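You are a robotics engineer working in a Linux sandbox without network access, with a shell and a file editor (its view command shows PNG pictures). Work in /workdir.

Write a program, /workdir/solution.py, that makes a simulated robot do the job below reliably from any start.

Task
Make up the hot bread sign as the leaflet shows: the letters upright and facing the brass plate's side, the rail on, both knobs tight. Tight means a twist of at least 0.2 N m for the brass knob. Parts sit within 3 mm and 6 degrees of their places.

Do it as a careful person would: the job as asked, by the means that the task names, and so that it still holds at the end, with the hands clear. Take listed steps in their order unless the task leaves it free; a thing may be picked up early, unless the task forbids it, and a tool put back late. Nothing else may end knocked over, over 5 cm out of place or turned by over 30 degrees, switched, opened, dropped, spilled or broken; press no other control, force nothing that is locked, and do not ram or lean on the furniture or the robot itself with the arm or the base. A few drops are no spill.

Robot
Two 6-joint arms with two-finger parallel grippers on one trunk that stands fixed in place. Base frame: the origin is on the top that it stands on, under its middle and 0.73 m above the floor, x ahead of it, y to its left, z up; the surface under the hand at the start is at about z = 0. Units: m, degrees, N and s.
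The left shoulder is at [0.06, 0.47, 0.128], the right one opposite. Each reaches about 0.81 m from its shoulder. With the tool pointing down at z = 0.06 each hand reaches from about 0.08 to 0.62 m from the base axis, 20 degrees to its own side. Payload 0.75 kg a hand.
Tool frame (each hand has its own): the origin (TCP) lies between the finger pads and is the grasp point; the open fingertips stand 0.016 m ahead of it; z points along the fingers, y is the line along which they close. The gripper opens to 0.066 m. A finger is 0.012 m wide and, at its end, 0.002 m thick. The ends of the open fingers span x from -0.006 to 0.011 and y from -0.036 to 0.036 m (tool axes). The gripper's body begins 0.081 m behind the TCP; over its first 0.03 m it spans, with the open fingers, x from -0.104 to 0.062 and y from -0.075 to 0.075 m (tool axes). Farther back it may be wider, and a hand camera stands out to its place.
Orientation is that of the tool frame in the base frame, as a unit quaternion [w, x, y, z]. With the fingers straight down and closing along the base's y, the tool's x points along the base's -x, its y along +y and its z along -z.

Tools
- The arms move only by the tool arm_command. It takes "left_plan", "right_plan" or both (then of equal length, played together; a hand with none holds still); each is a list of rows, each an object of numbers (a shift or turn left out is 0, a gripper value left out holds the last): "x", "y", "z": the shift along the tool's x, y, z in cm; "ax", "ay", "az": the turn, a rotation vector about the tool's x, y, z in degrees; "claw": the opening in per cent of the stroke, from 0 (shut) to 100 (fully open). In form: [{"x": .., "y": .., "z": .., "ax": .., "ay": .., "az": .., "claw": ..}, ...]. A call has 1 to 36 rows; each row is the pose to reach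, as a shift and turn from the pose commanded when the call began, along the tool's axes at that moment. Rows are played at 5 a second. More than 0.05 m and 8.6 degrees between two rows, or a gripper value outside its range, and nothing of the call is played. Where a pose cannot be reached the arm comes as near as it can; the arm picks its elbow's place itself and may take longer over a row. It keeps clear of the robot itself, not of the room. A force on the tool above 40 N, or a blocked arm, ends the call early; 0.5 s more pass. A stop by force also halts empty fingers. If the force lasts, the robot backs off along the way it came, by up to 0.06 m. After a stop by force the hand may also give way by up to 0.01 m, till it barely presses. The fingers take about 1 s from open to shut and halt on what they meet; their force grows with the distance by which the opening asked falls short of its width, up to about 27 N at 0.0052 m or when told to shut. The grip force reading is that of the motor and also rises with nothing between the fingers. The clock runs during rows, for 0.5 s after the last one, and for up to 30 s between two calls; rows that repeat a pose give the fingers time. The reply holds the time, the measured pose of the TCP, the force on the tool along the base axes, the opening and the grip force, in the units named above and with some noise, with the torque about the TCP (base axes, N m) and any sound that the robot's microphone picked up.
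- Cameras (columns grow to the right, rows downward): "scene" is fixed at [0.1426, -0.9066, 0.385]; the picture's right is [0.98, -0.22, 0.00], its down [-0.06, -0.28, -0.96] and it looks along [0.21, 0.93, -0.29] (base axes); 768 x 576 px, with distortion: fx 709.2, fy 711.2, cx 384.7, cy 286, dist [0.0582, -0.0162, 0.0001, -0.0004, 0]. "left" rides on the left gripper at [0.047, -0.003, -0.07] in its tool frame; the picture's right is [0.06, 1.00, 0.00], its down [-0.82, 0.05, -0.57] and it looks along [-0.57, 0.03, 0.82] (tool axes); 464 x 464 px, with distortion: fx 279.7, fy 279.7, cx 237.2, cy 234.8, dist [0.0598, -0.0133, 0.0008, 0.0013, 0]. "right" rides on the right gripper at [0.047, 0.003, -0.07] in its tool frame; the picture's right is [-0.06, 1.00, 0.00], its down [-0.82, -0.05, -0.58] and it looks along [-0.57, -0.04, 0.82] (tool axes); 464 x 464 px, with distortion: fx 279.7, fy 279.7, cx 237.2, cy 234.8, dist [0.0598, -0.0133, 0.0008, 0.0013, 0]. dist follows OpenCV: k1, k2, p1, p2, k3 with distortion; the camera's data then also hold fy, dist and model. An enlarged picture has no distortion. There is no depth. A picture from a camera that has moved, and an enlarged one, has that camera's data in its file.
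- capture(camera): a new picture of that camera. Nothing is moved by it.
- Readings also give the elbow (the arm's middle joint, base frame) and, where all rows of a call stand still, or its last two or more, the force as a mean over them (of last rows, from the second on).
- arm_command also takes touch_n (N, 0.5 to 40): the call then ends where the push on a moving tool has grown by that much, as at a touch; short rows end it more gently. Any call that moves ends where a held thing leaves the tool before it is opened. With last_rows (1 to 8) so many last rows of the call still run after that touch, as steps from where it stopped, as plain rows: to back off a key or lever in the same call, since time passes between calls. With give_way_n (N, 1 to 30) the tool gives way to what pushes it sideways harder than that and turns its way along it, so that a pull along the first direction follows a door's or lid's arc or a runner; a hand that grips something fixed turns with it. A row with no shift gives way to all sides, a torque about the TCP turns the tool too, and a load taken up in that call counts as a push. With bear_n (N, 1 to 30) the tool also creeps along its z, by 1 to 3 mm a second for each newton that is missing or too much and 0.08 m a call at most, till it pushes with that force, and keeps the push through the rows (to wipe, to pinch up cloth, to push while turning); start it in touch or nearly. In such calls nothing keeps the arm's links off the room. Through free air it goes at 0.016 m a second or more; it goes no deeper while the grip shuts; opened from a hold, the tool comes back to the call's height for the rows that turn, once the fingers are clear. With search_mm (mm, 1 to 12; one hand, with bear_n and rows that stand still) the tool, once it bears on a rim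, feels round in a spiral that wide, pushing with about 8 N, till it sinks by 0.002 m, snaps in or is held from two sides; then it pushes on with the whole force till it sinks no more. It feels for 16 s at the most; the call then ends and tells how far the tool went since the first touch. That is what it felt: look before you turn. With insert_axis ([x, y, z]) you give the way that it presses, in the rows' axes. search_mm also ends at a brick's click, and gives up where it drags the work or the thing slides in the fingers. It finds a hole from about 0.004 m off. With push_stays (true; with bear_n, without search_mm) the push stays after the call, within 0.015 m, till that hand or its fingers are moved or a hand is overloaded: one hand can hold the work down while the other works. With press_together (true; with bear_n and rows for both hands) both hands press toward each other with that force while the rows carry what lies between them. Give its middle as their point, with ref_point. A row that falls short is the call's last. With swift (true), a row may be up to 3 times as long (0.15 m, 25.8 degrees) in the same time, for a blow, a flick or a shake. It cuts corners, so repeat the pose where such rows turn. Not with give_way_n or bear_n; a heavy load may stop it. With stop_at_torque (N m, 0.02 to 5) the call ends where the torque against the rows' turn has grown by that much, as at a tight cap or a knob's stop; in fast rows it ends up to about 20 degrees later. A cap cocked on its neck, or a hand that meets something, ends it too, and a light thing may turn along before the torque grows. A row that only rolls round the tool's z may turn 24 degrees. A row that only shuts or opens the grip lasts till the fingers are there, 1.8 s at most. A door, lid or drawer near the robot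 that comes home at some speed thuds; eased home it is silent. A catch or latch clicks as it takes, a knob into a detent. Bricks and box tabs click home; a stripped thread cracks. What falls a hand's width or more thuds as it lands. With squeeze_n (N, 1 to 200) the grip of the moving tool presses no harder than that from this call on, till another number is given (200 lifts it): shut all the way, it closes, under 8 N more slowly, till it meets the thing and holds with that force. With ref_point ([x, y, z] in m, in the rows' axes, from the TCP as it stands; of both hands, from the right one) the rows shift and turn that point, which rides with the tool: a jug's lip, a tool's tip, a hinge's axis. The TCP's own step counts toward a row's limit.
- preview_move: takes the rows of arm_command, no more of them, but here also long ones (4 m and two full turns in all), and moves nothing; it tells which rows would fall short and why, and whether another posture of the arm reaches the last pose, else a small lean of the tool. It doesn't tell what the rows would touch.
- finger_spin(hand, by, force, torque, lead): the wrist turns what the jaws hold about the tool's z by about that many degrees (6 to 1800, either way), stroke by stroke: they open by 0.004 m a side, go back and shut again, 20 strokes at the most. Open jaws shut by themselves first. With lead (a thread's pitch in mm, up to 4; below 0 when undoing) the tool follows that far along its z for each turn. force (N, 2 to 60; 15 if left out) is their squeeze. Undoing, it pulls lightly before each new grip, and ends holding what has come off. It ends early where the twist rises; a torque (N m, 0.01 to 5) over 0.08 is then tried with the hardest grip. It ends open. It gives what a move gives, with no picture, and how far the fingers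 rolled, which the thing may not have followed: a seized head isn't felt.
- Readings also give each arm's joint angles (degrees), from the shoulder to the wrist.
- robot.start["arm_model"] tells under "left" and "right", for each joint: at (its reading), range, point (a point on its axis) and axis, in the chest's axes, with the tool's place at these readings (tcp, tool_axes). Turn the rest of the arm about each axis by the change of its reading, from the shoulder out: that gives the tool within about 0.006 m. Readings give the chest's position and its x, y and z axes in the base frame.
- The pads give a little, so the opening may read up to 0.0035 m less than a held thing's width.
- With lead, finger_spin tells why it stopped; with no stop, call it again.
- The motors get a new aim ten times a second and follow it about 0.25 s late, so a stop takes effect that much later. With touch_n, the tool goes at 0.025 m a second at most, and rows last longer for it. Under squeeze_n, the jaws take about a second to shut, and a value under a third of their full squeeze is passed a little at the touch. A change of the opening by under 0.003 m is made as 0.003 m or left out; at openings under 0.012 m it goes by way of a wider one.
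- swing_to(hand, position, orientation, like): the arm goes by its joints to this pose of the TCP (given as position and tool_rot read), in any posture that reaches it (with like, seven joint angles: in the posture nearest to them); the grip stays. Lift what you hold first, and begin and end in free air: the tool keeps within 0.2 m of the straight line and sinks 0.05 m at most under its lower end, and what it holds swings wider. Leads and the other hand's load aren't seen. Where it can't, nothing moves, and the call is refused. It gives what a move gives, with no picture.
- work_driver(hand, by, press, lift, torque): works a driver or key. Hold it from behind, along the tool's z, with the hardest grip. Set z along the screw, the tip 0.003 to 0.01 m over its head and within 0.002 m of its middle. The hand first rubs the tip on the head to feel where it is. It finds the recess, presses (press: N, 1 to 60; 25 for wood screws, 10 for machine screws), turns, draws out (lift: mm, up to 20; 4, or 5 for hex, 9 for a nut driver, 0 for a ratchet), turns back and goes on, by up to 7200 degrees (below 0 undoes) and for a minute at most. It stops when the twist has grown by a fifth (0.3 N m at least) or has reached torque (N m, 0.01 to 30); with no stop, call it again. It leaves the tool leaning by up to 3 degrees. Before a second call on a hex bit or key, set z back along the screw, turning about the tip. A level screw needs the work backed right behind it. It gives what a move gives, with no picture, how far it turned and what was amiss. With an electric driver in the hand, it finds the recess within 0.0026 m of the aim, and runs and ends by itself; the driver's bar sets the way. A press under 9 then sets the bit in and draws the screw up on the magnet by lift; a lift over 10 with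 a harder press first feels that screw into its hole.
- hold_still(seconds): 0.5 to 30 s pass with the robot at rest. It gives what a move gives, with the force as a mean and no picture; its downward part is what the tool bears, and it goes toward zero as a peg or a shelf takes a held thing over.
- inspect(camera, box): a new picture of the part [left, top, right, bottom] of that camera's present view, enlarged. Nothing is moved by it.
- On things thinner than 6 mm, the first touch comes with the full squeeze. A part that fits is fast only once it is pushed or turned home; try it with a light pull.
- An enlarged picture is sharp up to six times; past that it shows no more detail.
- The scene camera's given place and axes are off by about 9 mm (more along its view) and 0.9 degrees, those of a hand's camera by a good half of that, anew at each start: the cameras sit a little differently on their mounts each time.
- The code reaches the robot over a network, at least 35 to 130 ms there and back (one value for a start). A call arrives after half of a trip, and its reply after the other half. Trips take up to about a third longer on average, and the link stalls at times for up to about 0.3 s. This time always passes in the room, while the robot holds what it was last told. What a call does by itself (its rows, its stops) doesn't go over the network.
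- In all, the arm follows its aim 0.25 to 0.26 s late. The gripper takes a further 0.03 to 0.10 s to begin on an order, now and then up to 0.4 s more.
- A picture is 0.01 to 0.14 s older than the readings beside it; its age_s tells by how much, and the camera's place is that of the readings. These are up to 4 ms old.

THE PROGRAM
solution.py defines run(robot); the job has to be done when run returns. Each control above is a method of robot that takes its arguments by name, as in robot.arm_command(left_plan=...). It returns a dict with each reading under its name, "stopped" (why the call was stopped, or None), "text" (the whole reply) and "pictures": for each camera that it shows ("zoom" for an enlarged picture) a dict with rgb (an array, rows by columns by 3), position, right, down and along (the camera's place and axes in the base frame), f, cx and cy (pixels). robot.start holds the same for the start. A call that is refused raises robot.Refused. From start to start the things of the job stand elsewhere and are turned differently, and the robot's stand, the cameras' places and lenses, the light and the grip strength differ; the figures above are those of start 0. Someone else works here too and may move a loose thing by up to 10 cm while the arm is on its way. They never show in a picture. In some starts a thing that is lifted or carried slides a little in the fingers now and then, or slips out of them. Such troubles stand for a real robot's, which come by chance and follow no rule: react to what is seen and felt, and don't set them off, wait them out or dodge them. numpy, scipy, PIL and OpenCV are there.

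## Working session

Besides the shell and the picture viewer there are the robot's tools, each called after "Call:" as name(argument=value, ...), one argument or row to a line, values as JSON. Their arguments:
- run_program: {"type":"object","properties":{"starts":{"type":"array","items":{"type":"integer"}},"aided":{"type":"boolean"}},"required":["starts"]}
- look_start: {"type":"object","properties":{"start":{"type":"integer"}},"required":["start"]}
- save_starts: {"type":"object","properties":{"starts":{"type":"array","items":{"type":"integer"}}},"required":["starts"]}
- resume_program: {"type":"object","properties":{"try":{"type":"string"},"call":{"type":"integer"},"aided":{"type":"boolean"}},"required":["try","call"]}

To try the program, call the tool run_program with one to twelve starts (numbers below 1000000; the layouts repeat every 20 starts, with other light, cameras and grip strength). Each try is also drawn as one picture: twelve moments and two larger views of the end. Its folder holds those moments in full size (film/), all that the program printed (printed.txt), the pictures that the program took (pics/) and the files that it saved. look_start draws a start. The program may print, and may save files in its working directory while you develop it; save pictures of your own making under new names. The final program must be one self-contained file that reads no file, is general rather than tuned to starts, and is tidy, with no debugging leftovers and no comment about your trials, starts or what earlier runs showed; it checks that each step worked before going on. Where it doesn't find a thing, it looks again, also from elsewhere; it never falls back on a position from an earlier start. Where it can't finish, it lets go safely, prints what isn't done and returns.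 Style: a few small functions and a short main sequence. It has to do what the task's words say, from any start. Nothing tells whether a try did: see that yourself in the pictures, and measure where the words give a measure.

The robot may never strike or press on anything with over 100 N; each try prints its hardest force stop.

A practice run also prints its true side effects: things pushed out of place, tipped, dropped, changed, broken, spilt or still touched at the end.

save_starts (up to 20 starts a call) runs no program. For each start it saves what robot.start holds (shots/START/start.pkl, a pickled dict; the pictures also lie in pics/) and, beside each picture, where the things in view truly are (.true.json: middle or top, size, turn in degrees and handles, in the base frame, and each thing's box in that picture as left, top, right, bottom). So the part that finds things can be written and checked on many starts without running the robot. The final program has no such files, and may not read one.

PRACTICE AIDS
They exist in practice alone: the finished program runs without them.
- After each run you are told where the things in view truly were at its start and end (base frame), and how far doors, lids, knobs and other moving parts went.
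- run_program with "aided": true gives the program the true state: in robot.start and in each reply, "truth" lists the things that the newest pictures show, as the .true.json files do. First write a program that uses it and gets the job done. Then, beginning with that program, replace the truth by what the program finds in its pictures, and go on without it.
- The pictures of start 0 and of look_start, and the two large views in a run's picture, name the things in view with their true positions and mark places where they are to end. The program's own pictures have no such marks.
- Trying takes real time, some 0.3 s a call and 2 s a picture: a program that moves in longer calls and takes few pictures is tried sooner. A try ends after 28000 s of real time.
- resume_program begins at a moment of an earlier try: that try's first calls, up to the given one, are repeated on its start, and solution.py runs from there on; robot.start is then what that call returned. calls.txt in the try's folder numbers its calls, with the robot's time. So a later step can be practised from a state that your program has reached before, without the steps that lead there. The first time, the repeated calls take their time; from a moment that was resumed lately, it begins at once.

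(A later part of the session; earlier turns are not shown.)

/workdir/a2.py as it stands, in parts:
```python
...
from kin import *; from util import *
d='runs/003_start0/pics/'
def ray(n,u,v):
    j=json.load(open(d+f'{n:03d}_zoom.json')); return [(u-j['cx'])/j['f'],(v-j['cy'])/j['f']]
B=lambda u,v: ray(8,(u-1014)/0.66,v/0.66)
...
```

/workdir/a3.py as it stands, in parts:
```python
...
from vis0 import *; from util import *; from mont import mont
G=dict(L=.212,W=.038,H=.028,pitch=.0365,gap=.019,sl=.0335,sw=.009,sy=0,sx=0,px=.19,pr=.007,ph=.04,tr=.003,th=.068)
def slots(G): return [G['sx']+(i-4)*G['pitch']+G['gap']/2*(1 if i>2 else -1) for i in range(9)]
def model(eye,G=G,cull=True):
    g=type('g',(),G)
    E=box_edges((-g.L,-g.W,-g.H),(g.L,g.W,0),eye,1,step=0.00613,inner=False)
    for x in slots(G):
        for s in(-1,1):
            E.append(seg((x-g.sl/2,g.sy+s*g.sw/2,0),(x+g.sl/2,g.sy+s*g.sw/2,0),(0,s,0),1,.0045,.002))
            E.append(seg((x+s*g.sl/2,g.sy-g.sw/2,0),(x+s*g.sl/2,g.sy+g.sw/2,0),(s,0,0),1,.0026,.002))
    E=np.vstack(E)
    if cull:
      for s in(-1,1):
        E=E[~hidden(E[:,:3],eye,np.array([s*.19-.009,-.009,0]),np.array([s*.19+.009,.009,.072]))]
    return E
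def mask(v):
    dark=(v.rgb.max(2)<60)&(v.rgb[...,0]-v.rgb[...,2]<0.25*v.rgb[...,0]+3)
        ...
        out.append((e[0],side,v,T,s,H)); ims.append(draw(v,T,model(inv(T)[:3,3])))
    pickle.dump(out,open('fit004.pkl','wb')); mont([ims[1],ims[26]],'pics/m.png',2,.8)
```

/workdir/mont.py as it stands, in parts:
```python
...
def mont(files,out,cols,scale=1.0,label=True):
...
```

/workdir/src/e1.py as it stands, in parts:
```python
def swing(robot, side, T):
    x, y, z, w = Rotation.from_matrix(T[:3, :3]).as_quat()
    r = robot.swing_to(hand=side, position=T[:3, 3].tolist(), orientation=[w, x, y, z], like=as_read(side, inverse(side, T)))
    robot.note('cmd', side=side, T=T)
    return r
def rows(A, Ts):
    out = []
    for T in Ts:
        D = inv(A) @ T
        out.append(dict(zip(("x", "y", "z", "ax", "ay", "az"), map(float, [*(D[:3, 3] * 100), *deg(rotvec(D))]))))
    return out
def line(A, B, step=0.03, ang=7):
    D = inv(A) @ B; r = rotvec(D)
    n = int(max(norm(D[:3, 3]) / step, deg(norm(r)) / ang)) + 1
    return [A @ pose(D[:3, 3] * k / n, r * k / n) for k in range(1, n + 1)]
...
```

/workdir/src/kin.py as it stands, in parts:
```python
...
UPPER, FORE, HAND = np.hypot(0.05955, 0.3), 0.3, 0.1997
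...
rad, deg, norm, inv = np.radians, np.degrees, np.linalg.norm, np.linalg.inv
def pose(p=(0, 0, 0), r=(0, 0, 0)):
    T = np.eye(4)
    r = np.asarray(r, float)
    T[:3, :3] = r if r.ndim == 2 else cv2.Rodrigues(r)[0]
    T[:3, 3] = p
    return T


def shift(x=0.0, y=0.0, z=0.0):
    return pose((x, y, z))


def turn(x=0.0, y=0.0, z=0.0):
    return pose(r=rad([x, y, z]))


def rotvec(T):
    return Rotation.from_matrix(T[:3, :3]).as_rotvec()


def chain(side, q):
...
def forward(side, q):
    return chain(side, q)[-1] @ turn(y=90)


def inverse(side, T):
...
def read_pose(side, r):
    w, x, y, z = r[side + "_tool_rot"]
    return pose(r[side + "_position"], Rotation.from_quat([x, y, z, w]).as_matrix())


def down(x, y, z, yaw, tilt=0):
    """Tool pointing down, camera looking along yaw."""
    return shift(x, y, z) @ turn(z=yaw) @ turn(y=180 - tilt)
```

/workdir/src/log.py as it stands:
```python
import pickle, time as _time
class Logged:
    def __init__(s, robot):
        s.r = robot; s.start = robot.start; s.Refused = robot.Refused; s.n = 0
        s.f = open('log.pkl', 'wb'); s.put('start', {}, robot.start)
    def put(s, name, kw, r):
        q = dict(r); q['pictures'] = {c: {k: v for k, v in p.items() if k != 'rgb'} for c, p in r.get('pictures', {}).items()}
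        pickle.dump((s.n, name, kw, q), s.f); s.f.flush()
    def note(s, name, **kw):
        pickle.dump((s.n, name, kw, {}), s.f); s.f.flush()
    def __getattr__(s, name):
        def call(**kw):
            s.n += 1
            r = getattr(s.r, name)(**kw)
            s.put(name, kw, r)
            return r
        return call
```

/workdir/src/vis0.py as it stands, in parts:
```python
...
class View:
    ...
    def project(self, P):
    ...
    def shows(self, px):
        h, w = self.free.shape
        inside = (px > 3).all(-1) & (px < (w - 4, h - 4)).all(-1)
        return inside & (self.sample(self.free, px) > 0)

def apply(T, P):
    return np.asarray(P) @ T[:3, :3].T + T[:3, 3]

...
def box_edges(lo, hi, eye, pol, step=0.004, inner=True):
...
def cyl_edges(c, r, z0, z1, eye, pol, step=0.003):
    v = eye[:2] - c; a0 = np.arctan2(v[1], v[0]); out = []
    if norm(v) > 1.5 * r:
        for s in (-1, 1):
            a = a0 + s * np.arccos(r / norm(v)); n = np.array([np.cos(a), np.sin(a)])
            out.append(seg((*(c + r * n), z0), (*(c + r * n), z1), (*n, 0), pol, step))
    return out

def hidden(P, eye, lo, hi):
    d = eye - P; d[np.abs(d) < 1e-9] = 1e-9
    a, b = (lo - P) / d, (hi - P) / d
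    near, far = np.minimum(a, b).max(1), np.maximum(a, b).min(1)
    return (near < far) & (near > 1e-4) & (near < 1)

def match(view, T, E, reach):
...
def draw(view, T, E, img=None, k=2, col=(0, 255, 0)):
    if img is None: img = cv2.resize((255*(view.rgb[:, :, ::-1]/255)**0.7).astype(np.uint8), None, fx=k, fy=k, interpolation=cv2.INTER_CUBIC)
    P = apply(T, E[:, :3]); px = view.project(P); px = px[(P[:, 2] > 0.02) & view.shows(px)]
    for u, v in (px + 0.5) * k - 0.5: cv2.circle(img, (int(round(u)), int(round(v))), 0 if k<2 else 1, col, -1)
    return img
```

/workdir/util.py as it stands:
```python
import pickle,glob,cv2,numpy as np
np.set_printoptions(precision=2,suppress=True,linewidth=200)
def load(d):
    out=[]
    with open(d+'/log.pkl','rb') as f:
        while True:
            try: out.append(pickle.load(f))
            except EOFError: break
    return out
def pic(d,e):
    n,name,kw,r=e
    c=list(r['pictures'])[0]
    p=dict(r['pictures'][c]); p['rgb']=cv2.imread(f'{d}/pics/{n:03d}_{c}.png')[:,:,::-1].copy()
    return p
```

View /workdir/pics/m.png

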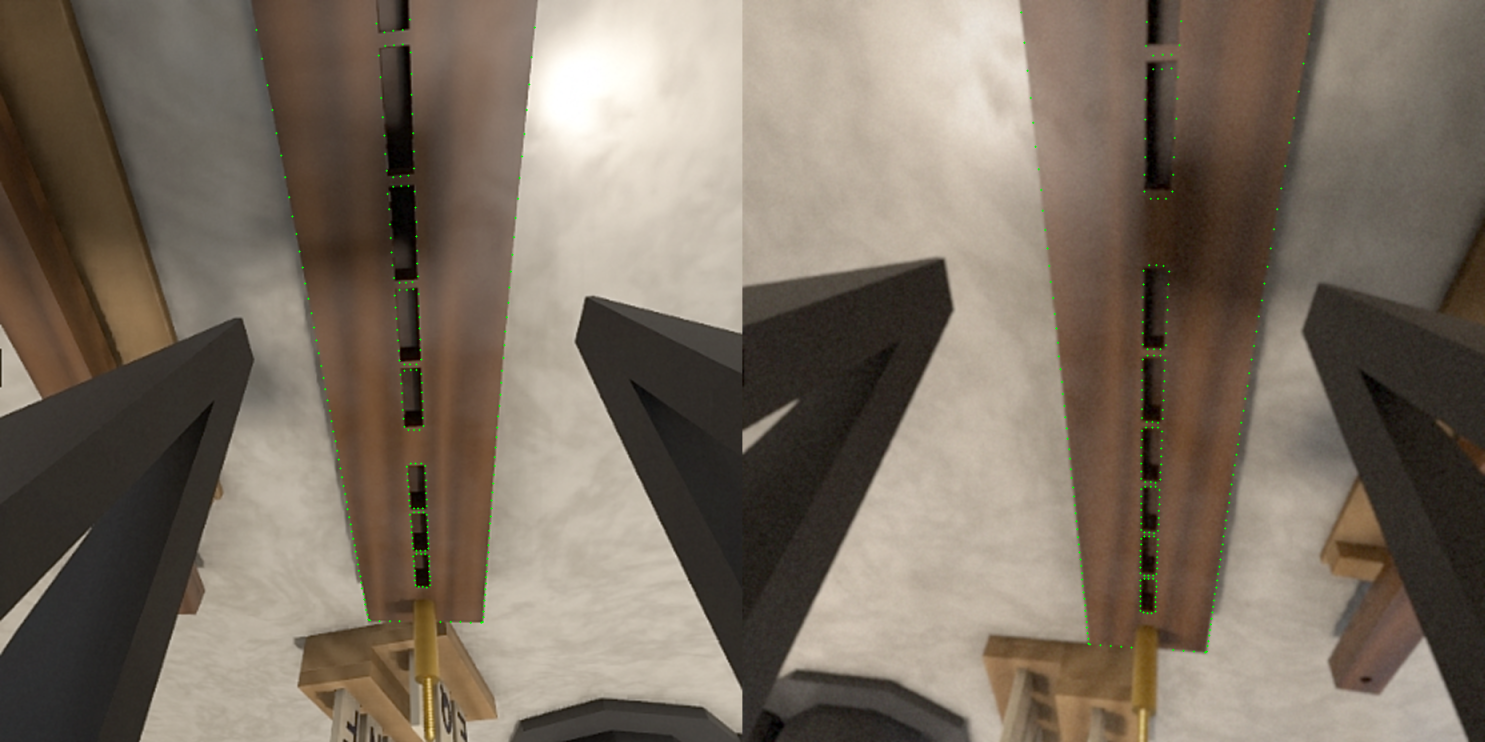

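```bash
cd /workdir; cat > geo.py <<'E'
import sys,json; sys.path.insert(0,'src')
import vis0
from vis0 import *; from util import *; from mont import mont
from scipy.sparse import lil_matrix
def nseg(a,b,out,pol,n,trim=.08):
    a,b=np.array(a,float),np.array(b,float); s=np.linspace(trim,1-trim,n)[:,None]
    return np.hstack([a+s*(b-a),np.tile([*((b-a)/norm(b-a)),*out,pol],(n,1))])
def ring(c,r,pol,n=16):
    a=np.arange(n)*2*np.pi/n; o=np.c_[np.cos(a),np.sin(a),0*a]
    return np.c_[c+r*o,-o[:,1],o[:,0],0*a,o,0*a+pol]
def geofit(groups,G,free,model,keep,reaches=(5,4,3,3,2,2),prior=None):
    """groups: list of [views, T]"""
    for reach in reaches:
        n=len(free); N=n+6*len(groups); H=np.eye(N)*1e2; H[:n,:n]=np.eye(n)*1e5; b=np.zeros(N); rs=[]
        for gi,(vs,T) in enumerate(groups):
          for v in vs:
            eye=inv(T)[:3,3]; E=model(eye,G); P=apply(T,E[:,:3]); ok=(P[:,2]>.02)&v.shows(v.project(P))&keep(E,eye,G)
            if ok.sum()<3: continue
            rc=reach*(2 if v.f[0]>800 else 1)
            hit,nn,w=match(v,T,E[ok],rc)
            res=lambda T,E:((v.project(apply(T,E[ok,:3]))-hit)*nn).sum(1)
            r=res(T,E); J=[(res(T,model(eye,{**G,k:G[k]+1e-7}))-r)/1e-7 for k in free]+[(res(pose(d[:3],d[3:])@T,E)-r)/1e-6 for d in np.eye(6)*1e-6]
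            J=np.array(J).T; w=w/(1+(r/(.4*rc))**2)**2; ix=np.r_[0:n,n+6*gi:n+6*gi+6]
            H[np.ix_(ix,ix)]+=(J.T*w)@J; b[ix]+=J.T@(w*r); rs.append(np.sqrt((w*r*r).sum()/w.sum()))
        d=-np.linalg.solve(H,b); sd=np.sqrt(np.diag(inv(H)))*.4
        for k,x in zip(free,d): G[k]+=x
        for gi,g in enumerate(groups): x=d[n+6*gi:n+6*gi+6]; g[1]=pose(x[:3],x[3:])@g[1]
    print(round(np.mean(rs),3),' '.join(f'{k}={G[k]*1000:.2f}({s*1000:.2f})' for k,s in zip(free,sd)))
E
cat > a4.py <<'E'
from geo import *
G=dict(L=.212,W=.0375,H=.028,pitch=.0365,gap=.02,sl=.0335,sw=.009,sy=0,sx=0,px=.19,pr=.007,ph=.04,tr=.003,th=.068)
def slots(G): return [G['sx']+(i-4)*G['pitch']+G['gap']/2*(1 if i>2 else -1) for i in range(9)]
def model(eye,G):
    g=type('g',(),G); vis0.seg=lambda a,b,o,p,step=0:nseg(a,b,o,p,40 if norm(np.subtract(a,b))>.2 else 10)
    E=box_edges((-g.L,-g.W,-g.H),(g.L,g.W,0),eye,1,inner=False)
    for x in slots(G):
        for s in(-1,1):
            E.append(nseg((x-g.sl/2,g.sy+s*g.sw/2,0),(x+g.sl/2,g.sy+s*g.sw/2,0),(0,s,0),1,10))
            E.append(nseg((x+s*g.sl/2,g.sy-g.sw/2,0),(x+s*g.sl/2,g.sy+g.sw/2,0),(s,0,0),1,4,.2))
    for s in(-1,1):
        c=np.array([s*g.px,0])
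        E+=cyl_edges(c,g.pr,0.002,g.ph,eye,0)+cyl_edges(c,g.tr,g.ph+.004,g.th,eye,0)+[ring((*c,g.ph),g.pr,0),ring((*c,g.th),.002,0,8)]
    return np.vstack(E)
def keep(E,eye,G):
    ok=np.ones(len(E),bool)
    for s in(-1,1): ok&=~hidden(E[:,:3],eye,np.array([s*.19-.009,-.009,0]),np.array([s*.19+.009,.009,.072]))
    return ok
F=pickle.load(open('fit004.pkl','rb'))
groups=[[[v],T] for n,side,v,T,s,H in F if side=='right']
d='runs/003_start0/pics/'
vs=[View({**json.load(open(d+f'{n:03d}_zoom.json')),'rgb':cv2.imread(d+f'{n:03d}_zoom.png')[:,:,::-1]}) for n in(5,8)]
geofit(groups,G,['W','H','pitch','gap','sl','sw','sy','sx','px','pr','ph','tr'],model,keep,(5,4,4,3,3,3,3,2,2,2))
ray=lambda v,p:(np.array(p)-v.c)/v.f
img=np.array([ray(vs[0],(178,561)),ray(vs[0],(595,497)),ray(vs[1],(88/.66,54/.66)),ray(vs[1],(237/.66,45/.66))])
obj=np.array([[.212,-G['W'],0],[.212,G['W'],0],[-.212,-G['W'],0],[-.212,G['W'],0]])
T=inv(vs[0].read)@shift(.291,0,.028)@turn(z=-84); ok,r,t=cv2.solvePnP(obj,img,np.eye(3),None,rotvec(T),T[:3,3].copy(),True)
groups.append([vs,pose(t.ravel(),r.ravel())])
geofit(groups,G,['W','H','pitch','gap','sl','sw','sy','sx','px','pr','ph','tr','th'],model,keep,(5,4,4,3,3,3,3,2,2,2))
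T=groups[-1][1]; mont([draw(v,T,model(inv(T)[:3,3],G),k=2) for v in vs],'pics/m.png',2,.5)
E
python3 a4.py
```

```text
0.181 W=37.97(0.02) H=26.85(0.21) pitch=35.98(0.01) gap=22.15(0.05) sl=32.62(0.02) sw=8.57(0.01) sy=0.00(0.01) sx=0.35(0.06) px=192.20(0.06) pr=6.98(0.02) ph=41.38(0.06) tr=2.89(0.02)
0.175 W=37.99(0.02) H=26.64(0.06) pitch=36.00(0.01) gap=22.09(0.05) sl=32.64(0.02) sw=8.64(0.01) sy=0.02(0.01) sx=0.14(0.05) px=192.15(0.05) pr=7.02(0.01) ph=41.48(0.04) tr=2.91(0.01) th=68.41(0.06)
```

View /workdir/pics/m.png

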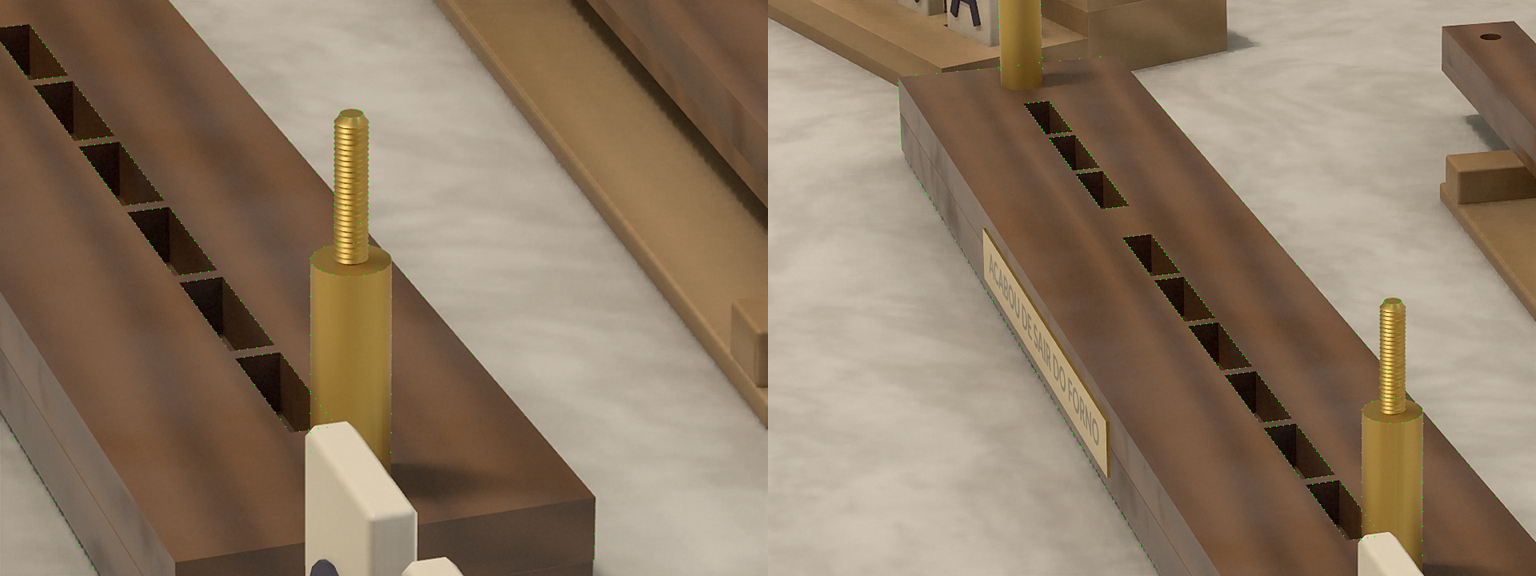

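```bash
cd /workdir; python3 - <<'E'
import re
s=open('a3.py').read()
s=s.replace("G=dict(L=.212,W=.038,H=.028,pitch=.0365,gap=.019,sl=.0335,sw=.009,sy=0,sx=0,px=.19,pr=.007,ph=.04,tr=.003,th=.068)","G=dict(L=.212,W=.038,H=.0266,pitch=.036,gap=.022,sl=.0326,sw=.0086,sy=0,sx=0,px=.192,pr=.007,ph=.0415,tr=.0029,th=.0685)")
s=s.replace("""    return E
def mask""","""    for s in(-1,1):
        c=np.array([s*g.px,0]); E=np.vstack([E]+cyl_edges(c,g.pr,0.002,g.ph,eye,0)+cyl_edges(c,g.tr,g.ph+.004,g.th,eye,0))
    return E
def mask""")
open('a3.py','w').write(s)
E
python3 a3.py runs/004_start0 > /dev/null
cat > a5.py <<'E'
from geo import *
from scipy.optimize import least_squares
F=pickle.load(open('fit004.pkl','rb')); L={e[0]:e for e in load('runs/004_start0') if e[1]!='cmd'}; CM={e[0]:e for e in load('runs/004_start0') if e[1]=='cmd'}
def grav(side,q):
    C=chain(side,q); ms=[(1,(0.0206,0,0.2265),.79),(2,(0.1057,0,0),.32),(2,(0.2513,0,0),.41),(4,(0.0467,0,0),.115),(5,(0.11-HAND,0,0.02),.43)]
    ax=[2,1,1,0,1,0]; t=np.zeros(6)
    for k,p,m in ms:
        P=apply(C[k],p)
        for j in range(k+1):
            o=C[j][:3,3]; t[j]+=np.cross(P-o,[0,0,-9.81*m])@C[j][:3,ax[j]]
    return t
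for side in('right','left'):
    D=[]
    for n,s,v,T,sc,H in F:
        if s!=side: continue
        M=read_pose(side,L[n-1][3]); q=inverse(side,M); qc=inverse(side,CM[max(k for k in CM if k<n)][2]['T']); D.append((n,q,inv(M)@v.read,T,H,sc,grav(side,q),q-qc))
    def pred(x,q,X,g,e):
        return inv(forward(side,q+x[:6]+x[15:21]*g+x[21:27]*np.tanh(g/.03)+x[27:33]*e)@X@pose(x[6:9],x[9:12]))@shift(.291+x[12],x[13],.028)@turn(z=-84+deg(x[14]))
    for name,on in dict(off=(0,0,0),flex=(1,0,0),play=(1,1,0),all=(1,1,1)).items():
        sg=np.r_[[.05]*6,[.004]*3,[.008]*3,.0003,.0003,.005,on[0]*np.array([0,.01,.01,.05,.05,.2])+1e-7,[on[1]*.01+1e-7]*6,[on[2]*1+1e-7]*6]
        def res(z,show=False):
            x=z*sg; r=[z]
            for n,q,X,T,H,sc,g,e in D:
                E=pred(x,q,X,g,e)@inv(T); d=np.r_[E[:3,3],rotvec(E)]
                C=inv(H)*1+np.diag([.0002**2]*3+[.001**2]*3); r.append(np.linalg.solve(np.linalg.cholesky(C),d))
                if show: print(n,round(sc,2),d[:3]*1000,deg(d[3:]),g[3:])
            return np.concatenate(r)
        o=least_squares(res,np.zeros(len(sg)),loss='soft_l1',f_scale=2); x=o.x*sg
        print(side,name,round(o.cost),'off',deg(x[:6]),'mount',x[6:9]*1000,deg(x[9:12]),'flex',deg(x[15:21]),'play',deg(x[21:27]),x[27:])
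        if name=='play' and side=='right': res(o.x,True)
E
python3 a5.py
```

```text
right off 43 off [ 1.23  0.35 -0.32 -2.47 -0.89  2.34] mount [-6.04 -3.94  4.72] [-0.7  -0.25 -0.03] flex [ 0.  0.  0.  0. -0.  0.] play [ 0. -0.  0.  0. -0. -0.] [0. 0. 0. 0. 0. 0.]
right flex 42 off [ 1.22  0.21 -0.29 -2.46 -0.91  2.35] mount [-6.06 -3.92  5.03] [-0.67 -0.24 -0.03] flex [0.   0.01 0.01 0.14 0.1  0.52] play [-0.  0.  0.  0.  0. -0.] [ 0. -0. -0.  0.  0.  0.]
right play 42 off [ 1.22  0.2  -0.26 -2.45 -0.91  2.35] mount [-6.06 -3.92  5.07] [-0.67 -0.24 -0.03] flex [-0.    0.01  0.    0.02  0.08  0.36] play [ 0.    0.01 -0.01  0.02  0.01  0.01] [-0. -0. -0.  0.  0.  0.]
2 0.87 [ 0.65 -0.22  0.18] [-0.06 -0.17 -0.11] [-0.07  0.04  0.  ]
5 0.91 [ 0.01 -0.15  0.3 ] [-0.02  0.    0.02] [-0.05  0.06  0.  ]
8 0.95 [ 0.04 -0.2   0.04] [-0.02 -0.09 -0.04] [-0.05  0.07  0.  ]
11 0.91 [ 0.37 -0.12 -0.02] [-0.   -0.09 -0.04] [-0.05  0.04  0.  ]
14 0.88 [-2.99  2.83 -1.01] [0.85 0.92 0.6 ] [ 0.05  0.13 -0.  ]
17 0.88 [ 2.55 -0.93 -0.02] [-0.21 -0.43 -0.36] [-0.08  0.13 -0.  ]
20 0.82 [ 0.09  0.13 -0.06] [ 0.03 -0.01 -0.02] [-0.11  0.01  0.01]
23 0.82 [ 2.23  0.13 -0.68] [-0.09 -0.39 -0.33] [-0.11  0.07  0.01]
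26 0.95 [0.02 0.14 0.12] [ 0.07 -0.02 -0.05] [-0.01  0.   -0.  ]
29 0.84 [ 1.37 -0.11 -0.4 ] [-0.12 -0.23 -0.3 ] [-0.18  0.14  0.01]
32 0.93 [-0.07  0.05  0.01] [-0.02  0.01  0.03] [-0.06 -0.08  0.02]
35 0.98 [ 0.36 -0.04  0.06] [-0.   -0.15 -0.08] [ 0.01  0.03 -0.  ]
38 1.0 [ 0.52 -0.33 -0.08] [-0.11 -0.17 -0.04] [ 0.11  0.12 -0.01]
41 0.83 [ 0.1  -0.34  0.19] [-0.07 -0.05 -0.02] [-0.    0.14 -0.01]
44 0.86 [0.25 0.27 0.17] [ 0.03 -0.04  0.02] [-0.05  0.1  -0.01]
47 0.87 [ 0.69 -0.02 -0.23] [-0.03 -0.14 -0.02] [ 0.04 -0.   -0.01]
50 0.83 [-0.45  0.24 -1.2 ] [ 0.05  0.14 -0.02] [-0.24 -0.02 -0.01]
53 0.83 [0.02 0.1  0.09] [ 0.03 -0.02 -0.01] [-0.01  0.11 -0.01]
56 0.98 [ 0.05 -0.18 -0.16] [-0.05 -0.08  0.01] [-0.02  0.18  0.01]
59 0.81 [ 0.47 -0.01 -0.25] [-0.02 -0.05 -0.1 ] [-0.21  0.05  0.01]
62 0.87 [ 1.88  0.17 -0.02] [-0.02 -0.31 -0.16] [-0.06 -0.01  0.01]
65 0.92 [ 0.47 -0.33  0.05] [-0.05 -0.15 -0.14] [-0.09  0.08  0.  ]
68 0.89 [ 0.05 -0.36 -0.22] [-0.06 -0.08 -0.09] [-0.11  0.14 -0.  ]
right all 42 off [ 1.22  0.19 -0.19 -2.45 -0.9   2.35] mount [-6.06 -3.92  5.11] [-0.68 -0.24 -0.03] flex [-0.    0.01 -0.02  0.03  0.14  0.35] play [ 0.    0.01 -0.01  0.02  0.01  0.01] [-0.02 -0.   -0.01 -0.01 -0.02  0.01]
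left off 256 off [ 1.4  -0.65  0.35 -2.86  1.21  5.47] mount [-0.31  1.18 11.64] [-0.05 -0.58 -0.22] flex [-0. -0. -0. -0. -0. -0.] play [ 0.  0. -0.  0. -0. -0.] [-0.  0. -0.  0.  0.  0.]
left flex 246 off [ 1.38 -0.16  0.54 -2.85  1.35  5.49] mount [-0.53  1.41 10.37] [-0.27 -0.51 -0.19] flex [-0.   -0.04 -0.11  0.21 -0.79 -2.63] play [-0. -0. -0. -0. -0.  0.] [ 0.  0. -0.  0.  0.  0.]
left play 243 off [ 1.37 -0.11  0.87 -2.81  1.34  5.47] mount [-0.6   1.4  10.03] [-0.3  -0.53 -0.2 ] flex [-0.   -0.04 -0.24  0.42 -0.19 -0.63] play [ 0.   -0.    0.03 -0.04 -0.09 -0.1 ] [ 0.  0. -0.  0.  0.  0.]
left all 235 off [ 1.36 -0.04  0.92 -2.84  1.24  5.46] mount [-0.64  1.78  9.33] [-0.34 -0.5  -0.19] flex [-0.   -0.04 -0.22  0.71 -0.31 -0.47] play [ 0.   -0.    0.04 -0.04 -0.09 -0.11] [ 0.25  0.   -0.05 -0.1  -0.22  0.06]
```

```bash
cd /workdir; python3 - <<'E'
s=open('src/log.py').read()
s=s.replace("{k: v for k, v in p.items() if k != 'rgb'}","{k: (v if k != 'rgb' else cv2.imencode('.png', v)[1]) for k, v in p.items()}")
open('src/log.py','w').write(s)
s=open('util.py').read()
s=s[:s.index('def pic')]+'''def pic(e,c=None):
    r=e[3]; p=dict(r['pictures'][c or list(r['pictures'])[0]]); p['rgb']=cv2.imdecode(p['rgb'],1)
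    return p
'''
open('util.py','w').write(s)
s=open('src/e1.py').read()
open('src/mv0.py','w').write(s[:s.index('def run')])
E
cat > src/e2.py <<'E'
def run(robot):
    robot = Logged(robot)
    side = 'right'
    C = down(0.29, -0.05, 0.16, 96)
    swing(robot, side, C)
    def go(T, hold=1, **kw):
        nonlocal C
        rr = rows(C, line(C, T) + [T] * hold)
        if 'claw' in kw:
            c = kw.pop('claw')
            for x in rr: x['claw'] = c
        r = robot.arm_command(**{side + '_plan': rr}, **kw); C = T; robot.note('cmd', side=side, T=T)
        if r['stopped']: print(r['text'])
        return r
    q = inverse(side, C)
    for sgn in [1]*10 + [-1]*18 + [1]*18:
        q = q + sgn * rad([0.05, 0.2, 0.1, 0.07, -0.07, 0.1])
        go(forward(side, q))
    robot.note('mark')
    go(down(0.45, -0.6, 0.1, 0) @ shift(z=-0.1)); go(down(0.45, -0.6, 0.1, 0, -20))
    for c in (100, 75, 50, 25, 12, 0):
        r = go(C, claw=c); print(c, r['right_width'], r['right_grasp_force'], r['t'])
        robot.capture(camera=side)
    robot.inspect(camera=side, box=[180, 120, 340, 280])
    go(down(0.45, -0.6, 0.2, 0), claw=40)
    off = rad([1.22, 0.3, -0.3, -2.46, -0.9, 2.35])
    def true(T): return forward(side, inverse(side, T) - off)
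    G = down(0.2875, -0.342, 0.082, 95)
    go(true(shift(z=0.08) @ G)); robot.capture(camera=side)
    go(true(shift(z=0.03) @ G)); robot.capture(camera=side)
    r = go(true(G)); robot.capture(camera=side); print(r['text'], true(G))
    robot.inspect(camera='scene', box=[330, 370, 490, 490])
    r = go(C, claw=0); robot.capture(camera=side); print(r['text'])
    robot.inspect(camera='scene', box=[330, 370, 490, 490])
    r = go(true(shift(z=0.06) @ G)); robot.capture(camera=side); print(r['text'])
    robot.inspect(camera='scene', box=[280, 200, 600, 440])
    robot.inspect(camera=side, box=[160, 90, 360, 290])
    r = go(true(down(0.294, -0.025, 0.14, 96))); r = go(true(down(0.294, -0.025, 0.092, 96))); robot.capture(camera=side)
    robot.inspect(camera=side, box=[200, 70, 300, 170])
E
cat src/kin.py src/log.py src/mv0.py src/e2.py > solution.py
```

```text
(no output)
```

Call:
run_program(
  starts=[0],
)

```text
start 0: the program ran to its end; ended at 79 s after 81 calls; force stops 0; side effects: hs e r is still touched; picture: runs/005_start0/film.png
truly, at the start (base frame, m): sign base middle [0.291, 0.0, 0.048], turned -84.0 degrees; letter e tile middle [0.231, 0.373, 0.035], turned -67.0 degrees; letter q tile middle [0.249, 0.33, 0.035], turned -67.0 degrees; letter t tile middle [0.286, 0.396, 0.055], turned -67.0 degrees; letter n tile middle [0.304, 0.354, 0.055], turned -67.0 degrees; letter u tile middle [0.227, -0.301, 0.035], turned -85.0 degrees; letter p tile middle [0.231, -0.347, 0.035], turned -85.0 degrees; letter o tile middle [0.287, -0.296, 0.055], turned -85.0 degrees; letter e tile middle [0.29, -0.342, 0.055], turned -85.0 degrees; accented letter a tile middle [0.294, -0.388, 0.055], turned -85.0 degrees; sign rail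 middle [0.438, -0.003, 0.026], turned -89.0 degrees; brass knob middle [0.512, 0.215, 0.013], turned -165.0 degrees; brass knob middle [0.52, -0.387, 0.013], turned -123.0 degrees; letter r tile middle [0.234, -0.393, 0.035], turned -85.0 degrees; letter block middle [0.261, -0.345, 0.018], turned -85.0 degrees; letter f tile middle [0.322, 0.312, 0.055], turned -67.0 degrees
truly, at the end (base frame, m): sign base middle [0.291, 0.0, 0.048], turned -84.0 degrees; letter e tile middle [0.231, 0.373, 0.035], turned -67.0 degrees; letter q tile middle [0.249, 0.33, 0.035], turned -67.0 degrees; letter t tile middle [0.286, 0.396, 0.055], turned -67.0 degrees; letter n tile middle [0.304, 0.354, 0.055], turned -67.0 degrees; letter u tile middle [0.216, -0.303, 0.035], turned -85.0 degrees; letter p tile middle [0.219, -0.349, 0.035], turned -85.0 degrees; letter o tile middle [0.276, -0.299, 0.055], turned -85.0 degrees; letter e tile middle [0.295, -0.027, 0.062], turned -84.0 degrees; accented letter a tile middle [0.283, -0.39, 0.055], turned -85.0 degrees; sign rail middle [0.438, -0.003, 0.026], turned -89.0 degrees; brass knob middle [0.512, 0.215, 0.013], turned -165.0 degrees; brass knob middle [0.52, -0.387, 0.013], turned -123.0 degrees; rail rest middle [0.438, -0.003, 0.009], turned -89.0 degrees; letter a tile middle [0.267, 0.288, 0.035], turned -67.0 degrees; letter block middle [0.254, -0.346, 0.018], turned -85.0 degrees
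0, -0.007]
left_force: [4.1, 1.2, 1.9]
left_wrist_torque: [-0.02, 0.23, 0.03]
left_width: 0.0661
left_grasp_force: 0.0
left_joint angles: [-22.1, 2.4, 0.0, 90.5, 0.0, 89.3, -22.0]
left_elbow: [0.1267, 0.4969, 0.425]
right_position: [0.2821, -0.3424, 0.0834]
right_tool_rot: [0.0, 0.737, -0.676, -0.02]
right_force: [0.8, 1.5, 8.4]
right_wrist_torque: [-0.23, 0.32, 0.03]
right_width: 0.0261
right_grasp_force: 0.0
right_joint angles: [28.2, -11.3, 0.0, 131.5, 2.5, 60.6, -68.1]
right_elbow: [0.06, -0.47, 0.4339]
right joints allow a turn about the tool's z of: [240.0, -100.0]
chest position: [-0.0001, 0.0001, 0.128]
chest axes: [[1.0, 0.0, 0.0], [0.0, 1.0, 0.0], [0.0, 0.0, 1.0]] [[ 0.08495879 -0.99589899 -0.03109982  0.28255102]
 [-0.99598359 -0.08576854  0.02569926 -0.34249603]
 [-0.02826125  0.02879153 -0.99918584  0.08217137]
 [ 0.          0.          0.          1.        ]]
t: 72.4
left_position: [0.3976, 0.607, 0.2105]
left_tool_rot: [-0.017, -0.001, 1.0, -0.007]
left_force: [3.1, 1.3, 2.4]
left_mean force: [3.46, 1.23, 2.58]
left_wrist_torque: [-0.02, 0.2, 0.04]
left_width: 0.0661
left_grasp_force: 0.0
left_joint angles: [-22.1, 2.4, 0.0, 90.5, 0.0, 89.3, -22.0]
left_elbow: [0.1267, 0.4969, 0.425]
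right_position: [0.2822, -0.3426, 0.083]
right_tool_rot: [-0.001, 0.737, -0.675, -0.02]
right_force: [1.1, 0.9, 7.2]
right_mean force: [1.84, 0.89, 7.5]
right_wrist_torque: [-0.16, 0.31, 0.02]
right_width: 0.0078
right_grasp_force: 27.3
right_joint angles: [28.2, -11.3, 0.0, 131.6, 2.4, 60.5, -68.1]
right_elbow: [0.06, -0.47, 0.4339]
right joints allow a turn about the tool's z of: [240.0, -100.0]
chest position: [-0.0001, 0.0001, 0.128]
chest axes: [[1.0, 0.0, 0.0], [0.0, 1.0, 0.0], [0.0, 0.0, 1.0]]
t: 73.9
left_position: [0.3976, 0.607, 0.2105]
left_tool_rot: [-0.017, -0.001, 1.0, -0.007]
left_force: [3.9, 1.7, 3.4]
left_wrist_torque: [-0.03, 0.18, 0.02]
left_width: 0.0661
left_grasp_force: 0.0
left_joint angles: [-22.1, 2.4, 0.0, 90.5, 0.0, 89.3, -22.0]
left_elbow: [0.1267, 0.4969, 0.425]
right_position: [0.2778, -0.3437, 0.1308]
right_tool_rot: [0.017, 0.739, -0.673, -0.028]
right_force: [0.4, 0.6, -11.1]
right_wrist_torque: [0.09, -0.42, -0.02]
right_width: 0.0078
right_grasp_force: 26.8
right_joint angles: [28.2, -15.0, 0.0, 125.1, 2.5, 72.8, -68.0]
right_elbow: [0.042, -0.4791, 0.4329]
right joints allow a turn about the tool's z of: [240.0, -100.0]
chest position: [-0.0001, 0.0001, 0.128]
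chest axes: [[1.0, 0.0, 0.0], [0.0, 1.0, 0.0], [0.0, 0.0, 1.0]]
```

```bash
cd /workdir; d=$(ls -d runs/* | tail -1); cat > a6.py <<'E'
import sys; sys.path.insert(0,'src')
from kin import *; from util import *; from mont import mont
L=load(sys.argv[1]); q0=None
for i,(n,name,kw,r) in enumerate(L):
    if name=='mark': break
    if name=='cmd':
        side=kw['side'];T=kw['T']; r1=L[i-1][3]
        M=read_pose(side,r1); q=inverse(side,M); qc=inverse(side,T)
        if q0 is None: q0=q
        print(n,deg(q-q0),deg(q-qc))
ims=[pic(e)['rgb'][:,:,::-1] for e in L if e[1] in('capture','inspect')]
ims=[cv2.resize(i,(464,464*i.shape[0]//i.shape[1])) for i in ims]
mont([ims[k] for k in(2,5,7,8,9,10,11,13,14,15,16,17)],'pics/m.png',4,.95)
E
python3 a6.py $d
```

```text
1 [0. 0. 0. 0. 0. 0.] [-0.2   0.06  1.08  0.04  0.03  0.21]
2 [ 0.06  0.3  -0.21  0.11 -0.11 -0.2 ] [-0.19  0.16  0.77  0.08 -0.01 -0.09]
3 [ 0.05  0.76 -0.37  0.19 -0.08 -0.21] [-0.24  0.41  0.52  0.09  0.09 -0.2 ]
4 [ 0.15  0.71 -0.27  0.19 -0.13 -0.11] [-0.2   0.17  0.51  0.02  0.11 -0.2 ]
5 [ 0.29  1.   -0.35  0.14 -0.09  0.03] [-0.11  0.26  0.33 -0.1   0.22 -0.16]
6 [ 0.3   1.04 -0.43  0.2  -0.31  0.04] [-0.14  0.1   0.15 -0.11  0.07 -0.25]
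7 [ 0.39  1.29 -0.15  0.14 -0.58  0.13] [-0.11  0.15  0.33 -0.24 -0.13 -0.26]
8 [ 0.5   1.31 -0.09  0.14 -0.66  0.24] [-0.05 -0.03  0.29 -0.31 -0.15 -0.25]
9 [ 0.53  1.77 -0.15  0.51 -0.56  0.49] [-0.07  0.23  0.13 -0.01  0.02 -0.11]
10 [ 0.49  1.83 -0.03  0.51 -0.74  0.69] [-0.15  0.09  0.15 -0.08 -0.08 -0.  ]
11 [ 0.61  2.2   0.01  0.54 -0.57  0.64] [-0.08  0.26  0.09 -0.12  0.16 -0.15]
12 [ 0.61  2.16  0.12  0.54 -0.64  0.64] [-0.03  0.42  0.3  -0.05  0.02 -0.05]
13 [ 0.61  2.23 -0.02  0.68 -0.49  0.63] [0.02 0.69 0.26 0.16 0.1  0.04]
14 [ 0.61  2.18  0.07  0.57 -0.5   0.64] [0.06 0.84 0.45 0.12 0.02 0.15]
15 [ 0.61  2.18  0.07  0.57 -0.5   0.64] [ 0.11  1.04  0.55  0.19 -0.05  0.25]
16 [ 0.61  2.16 -0.04  0.6  -0.25  0.64] [0.17 1.22 0.54 0.29 0.13 0.35]
17 [ 0.63  2.17 -0.06  0.23 -0.28  0.36] [ 0.23  1.43  0.63 -0.01  0.02  0.17]
18 [ 0.48  2.16 -0.11  0.22 -0.21  0.22] [0.13 1.62 0.67 0.05 0.02 0.13]
19 [ 0.47  2.26 -0.33  0.11 -0.07  0.22] [0.17 1.92 0.55 0.01 0.1  0.22]
20 [ 0.47  2.18 -0.21  0.08 -0.22  0.22] [ 0.22  2.04  0.77  0.05 -0.13  0.33]
21 [ 0.42  2.21 -0.45  0.08 -0.01  0.17] [0.22 2.27 0.63 0.12 0.01 0.38]
22 [ 0.32  2.24 -0.49  0.07  0.    0.07] [ 0.17  2.5   0.69  0.18 -0.04  0.38]
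23 [ 0.24  2.2  -0.47  0.08  0.14 -0.42] [ 0.14  2.66  0.81  0.26  0.03 -0.02]
24 [ 0.25  1.91 -0.55 -0.25  0.12 -0.47] [ 0.2   2.57  0.83  0.   -0.07  0.04]
25 [ 0.19  1.96 -0.93 -0.28  0.33 -0.52] [0.19 2.82 0.55 0.05 0.08 0.08]
26 [ 0.08  1.45 -0.81 -0.27  0.24 -0.63] [ 0.14  2.51  0.77  0.12 -0.08  0.08]
27 [ 0.09  1.49 -0.92 -0.36  0.46 -0.62] [0.19 2.75 0.76 0.1  0.06 0.19]
28 [-0.15  1.14 -0.98 -0.24  0.37 -0.71] [-0.    2.6   0.8   0.29 -0.1   0.2 ]
29 [-0.16  0.68 -1.07 -0.6   0.41 -0.85] [ 0.05  2.34  0.81  0.01 -0.13  0.15]
30 [-0.15  0.67 -1.11 -0.62  0.35 -0.85] [ 0.    2.13  0.67 -0.09 -0.12  0.06]
31 [-0.19  0.62 -1.04 -0.4   0.27 -0.74] [-0.09  1.88  0.64  0.06 -0.12  0.07]
32 [-0.18  0.59 -0.99 -0.4   0.25 -0.73] [-0.13  1.65  0.59 -0.01 -0.07 -0.02]
33 [-0.14  0.62 -1.07 -0.4   0.3  -0.68] [-0.13  1.48  0.41 -0.07  0.05 -0.08]
34 [-0.04  0.66 -1.11 -0.22  0.02 -0.59] [-0.08  1.32  0.28  0.03 -0.16 -0.09]
35 [-0.08  0.7  -1.05 -0.08  0.01 -0.64] [-0.18  1.16  0.24  0.1  -0.1  -0.24]
36 [ 0.12  0.68 -1.04 -0.19  0.05 -0.44] [-0.03  0.94  0.14 -0.08  0.01 -0.13]
37 [ 0.13  0.63 -0.76 -0.08 -0.2  -0.44] [-0.07  0.68  0.32 -0.04 -0.17 -0.23]
38 [ 0.1   0.69 -0.84  0.06 -0.1  -0.48] [-0.15  0.55  0.14  0.03  0.   -0.37]
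39 [ 0.12  0.69 -0.84  0.06 -0.1  -0.45] [-0.17  0.35  0.04 -0.04  0.07 -0.44]
40 [ 0.36  0.86 -0.65  0.01 -0.21  0.27] [ 0.01  0.32  0.13 -0.16  0.03  0.18]
41 [ 0.4   0.93 -0.58  0.01 -0.35  0.32] [ 0.    0.19  0.1  -0.23 -0.05  0.12]
42 [ 0.43  0.97 -0.45  0.04 -0.41  0.34] [-0.02  0.03  0.13 -0.27 -0.03  0.05]
43 [ 0.45  1.09 -0.2   0.45 -0.53  0.33] [-0.05 -0.05  0.28  0.07 -0.08 -0.06]
44 [ 0.45  1.3  -0.08  0.42 -0.49  0.34] [-0.09 -0.04  0.3  -0.03  0.03 -0.16]
45 [ 0.51  1.43  0.04  0.45 -0.63  0.39] [-0.09 -0.12  0.32 -0.07 -0.04 -0.2 ]
46 [ 0.59  1.67  0.23  0.51 -0.84  0.29] [-0.06 -0.07  0.41 -0.08 -0.18 -0.4 ]
47 [ 0.72  2.02  0.18  0.38 -0.76  1.01] [ 0.02  0.08  0.26 -0.28 -0.03  0.21]
```

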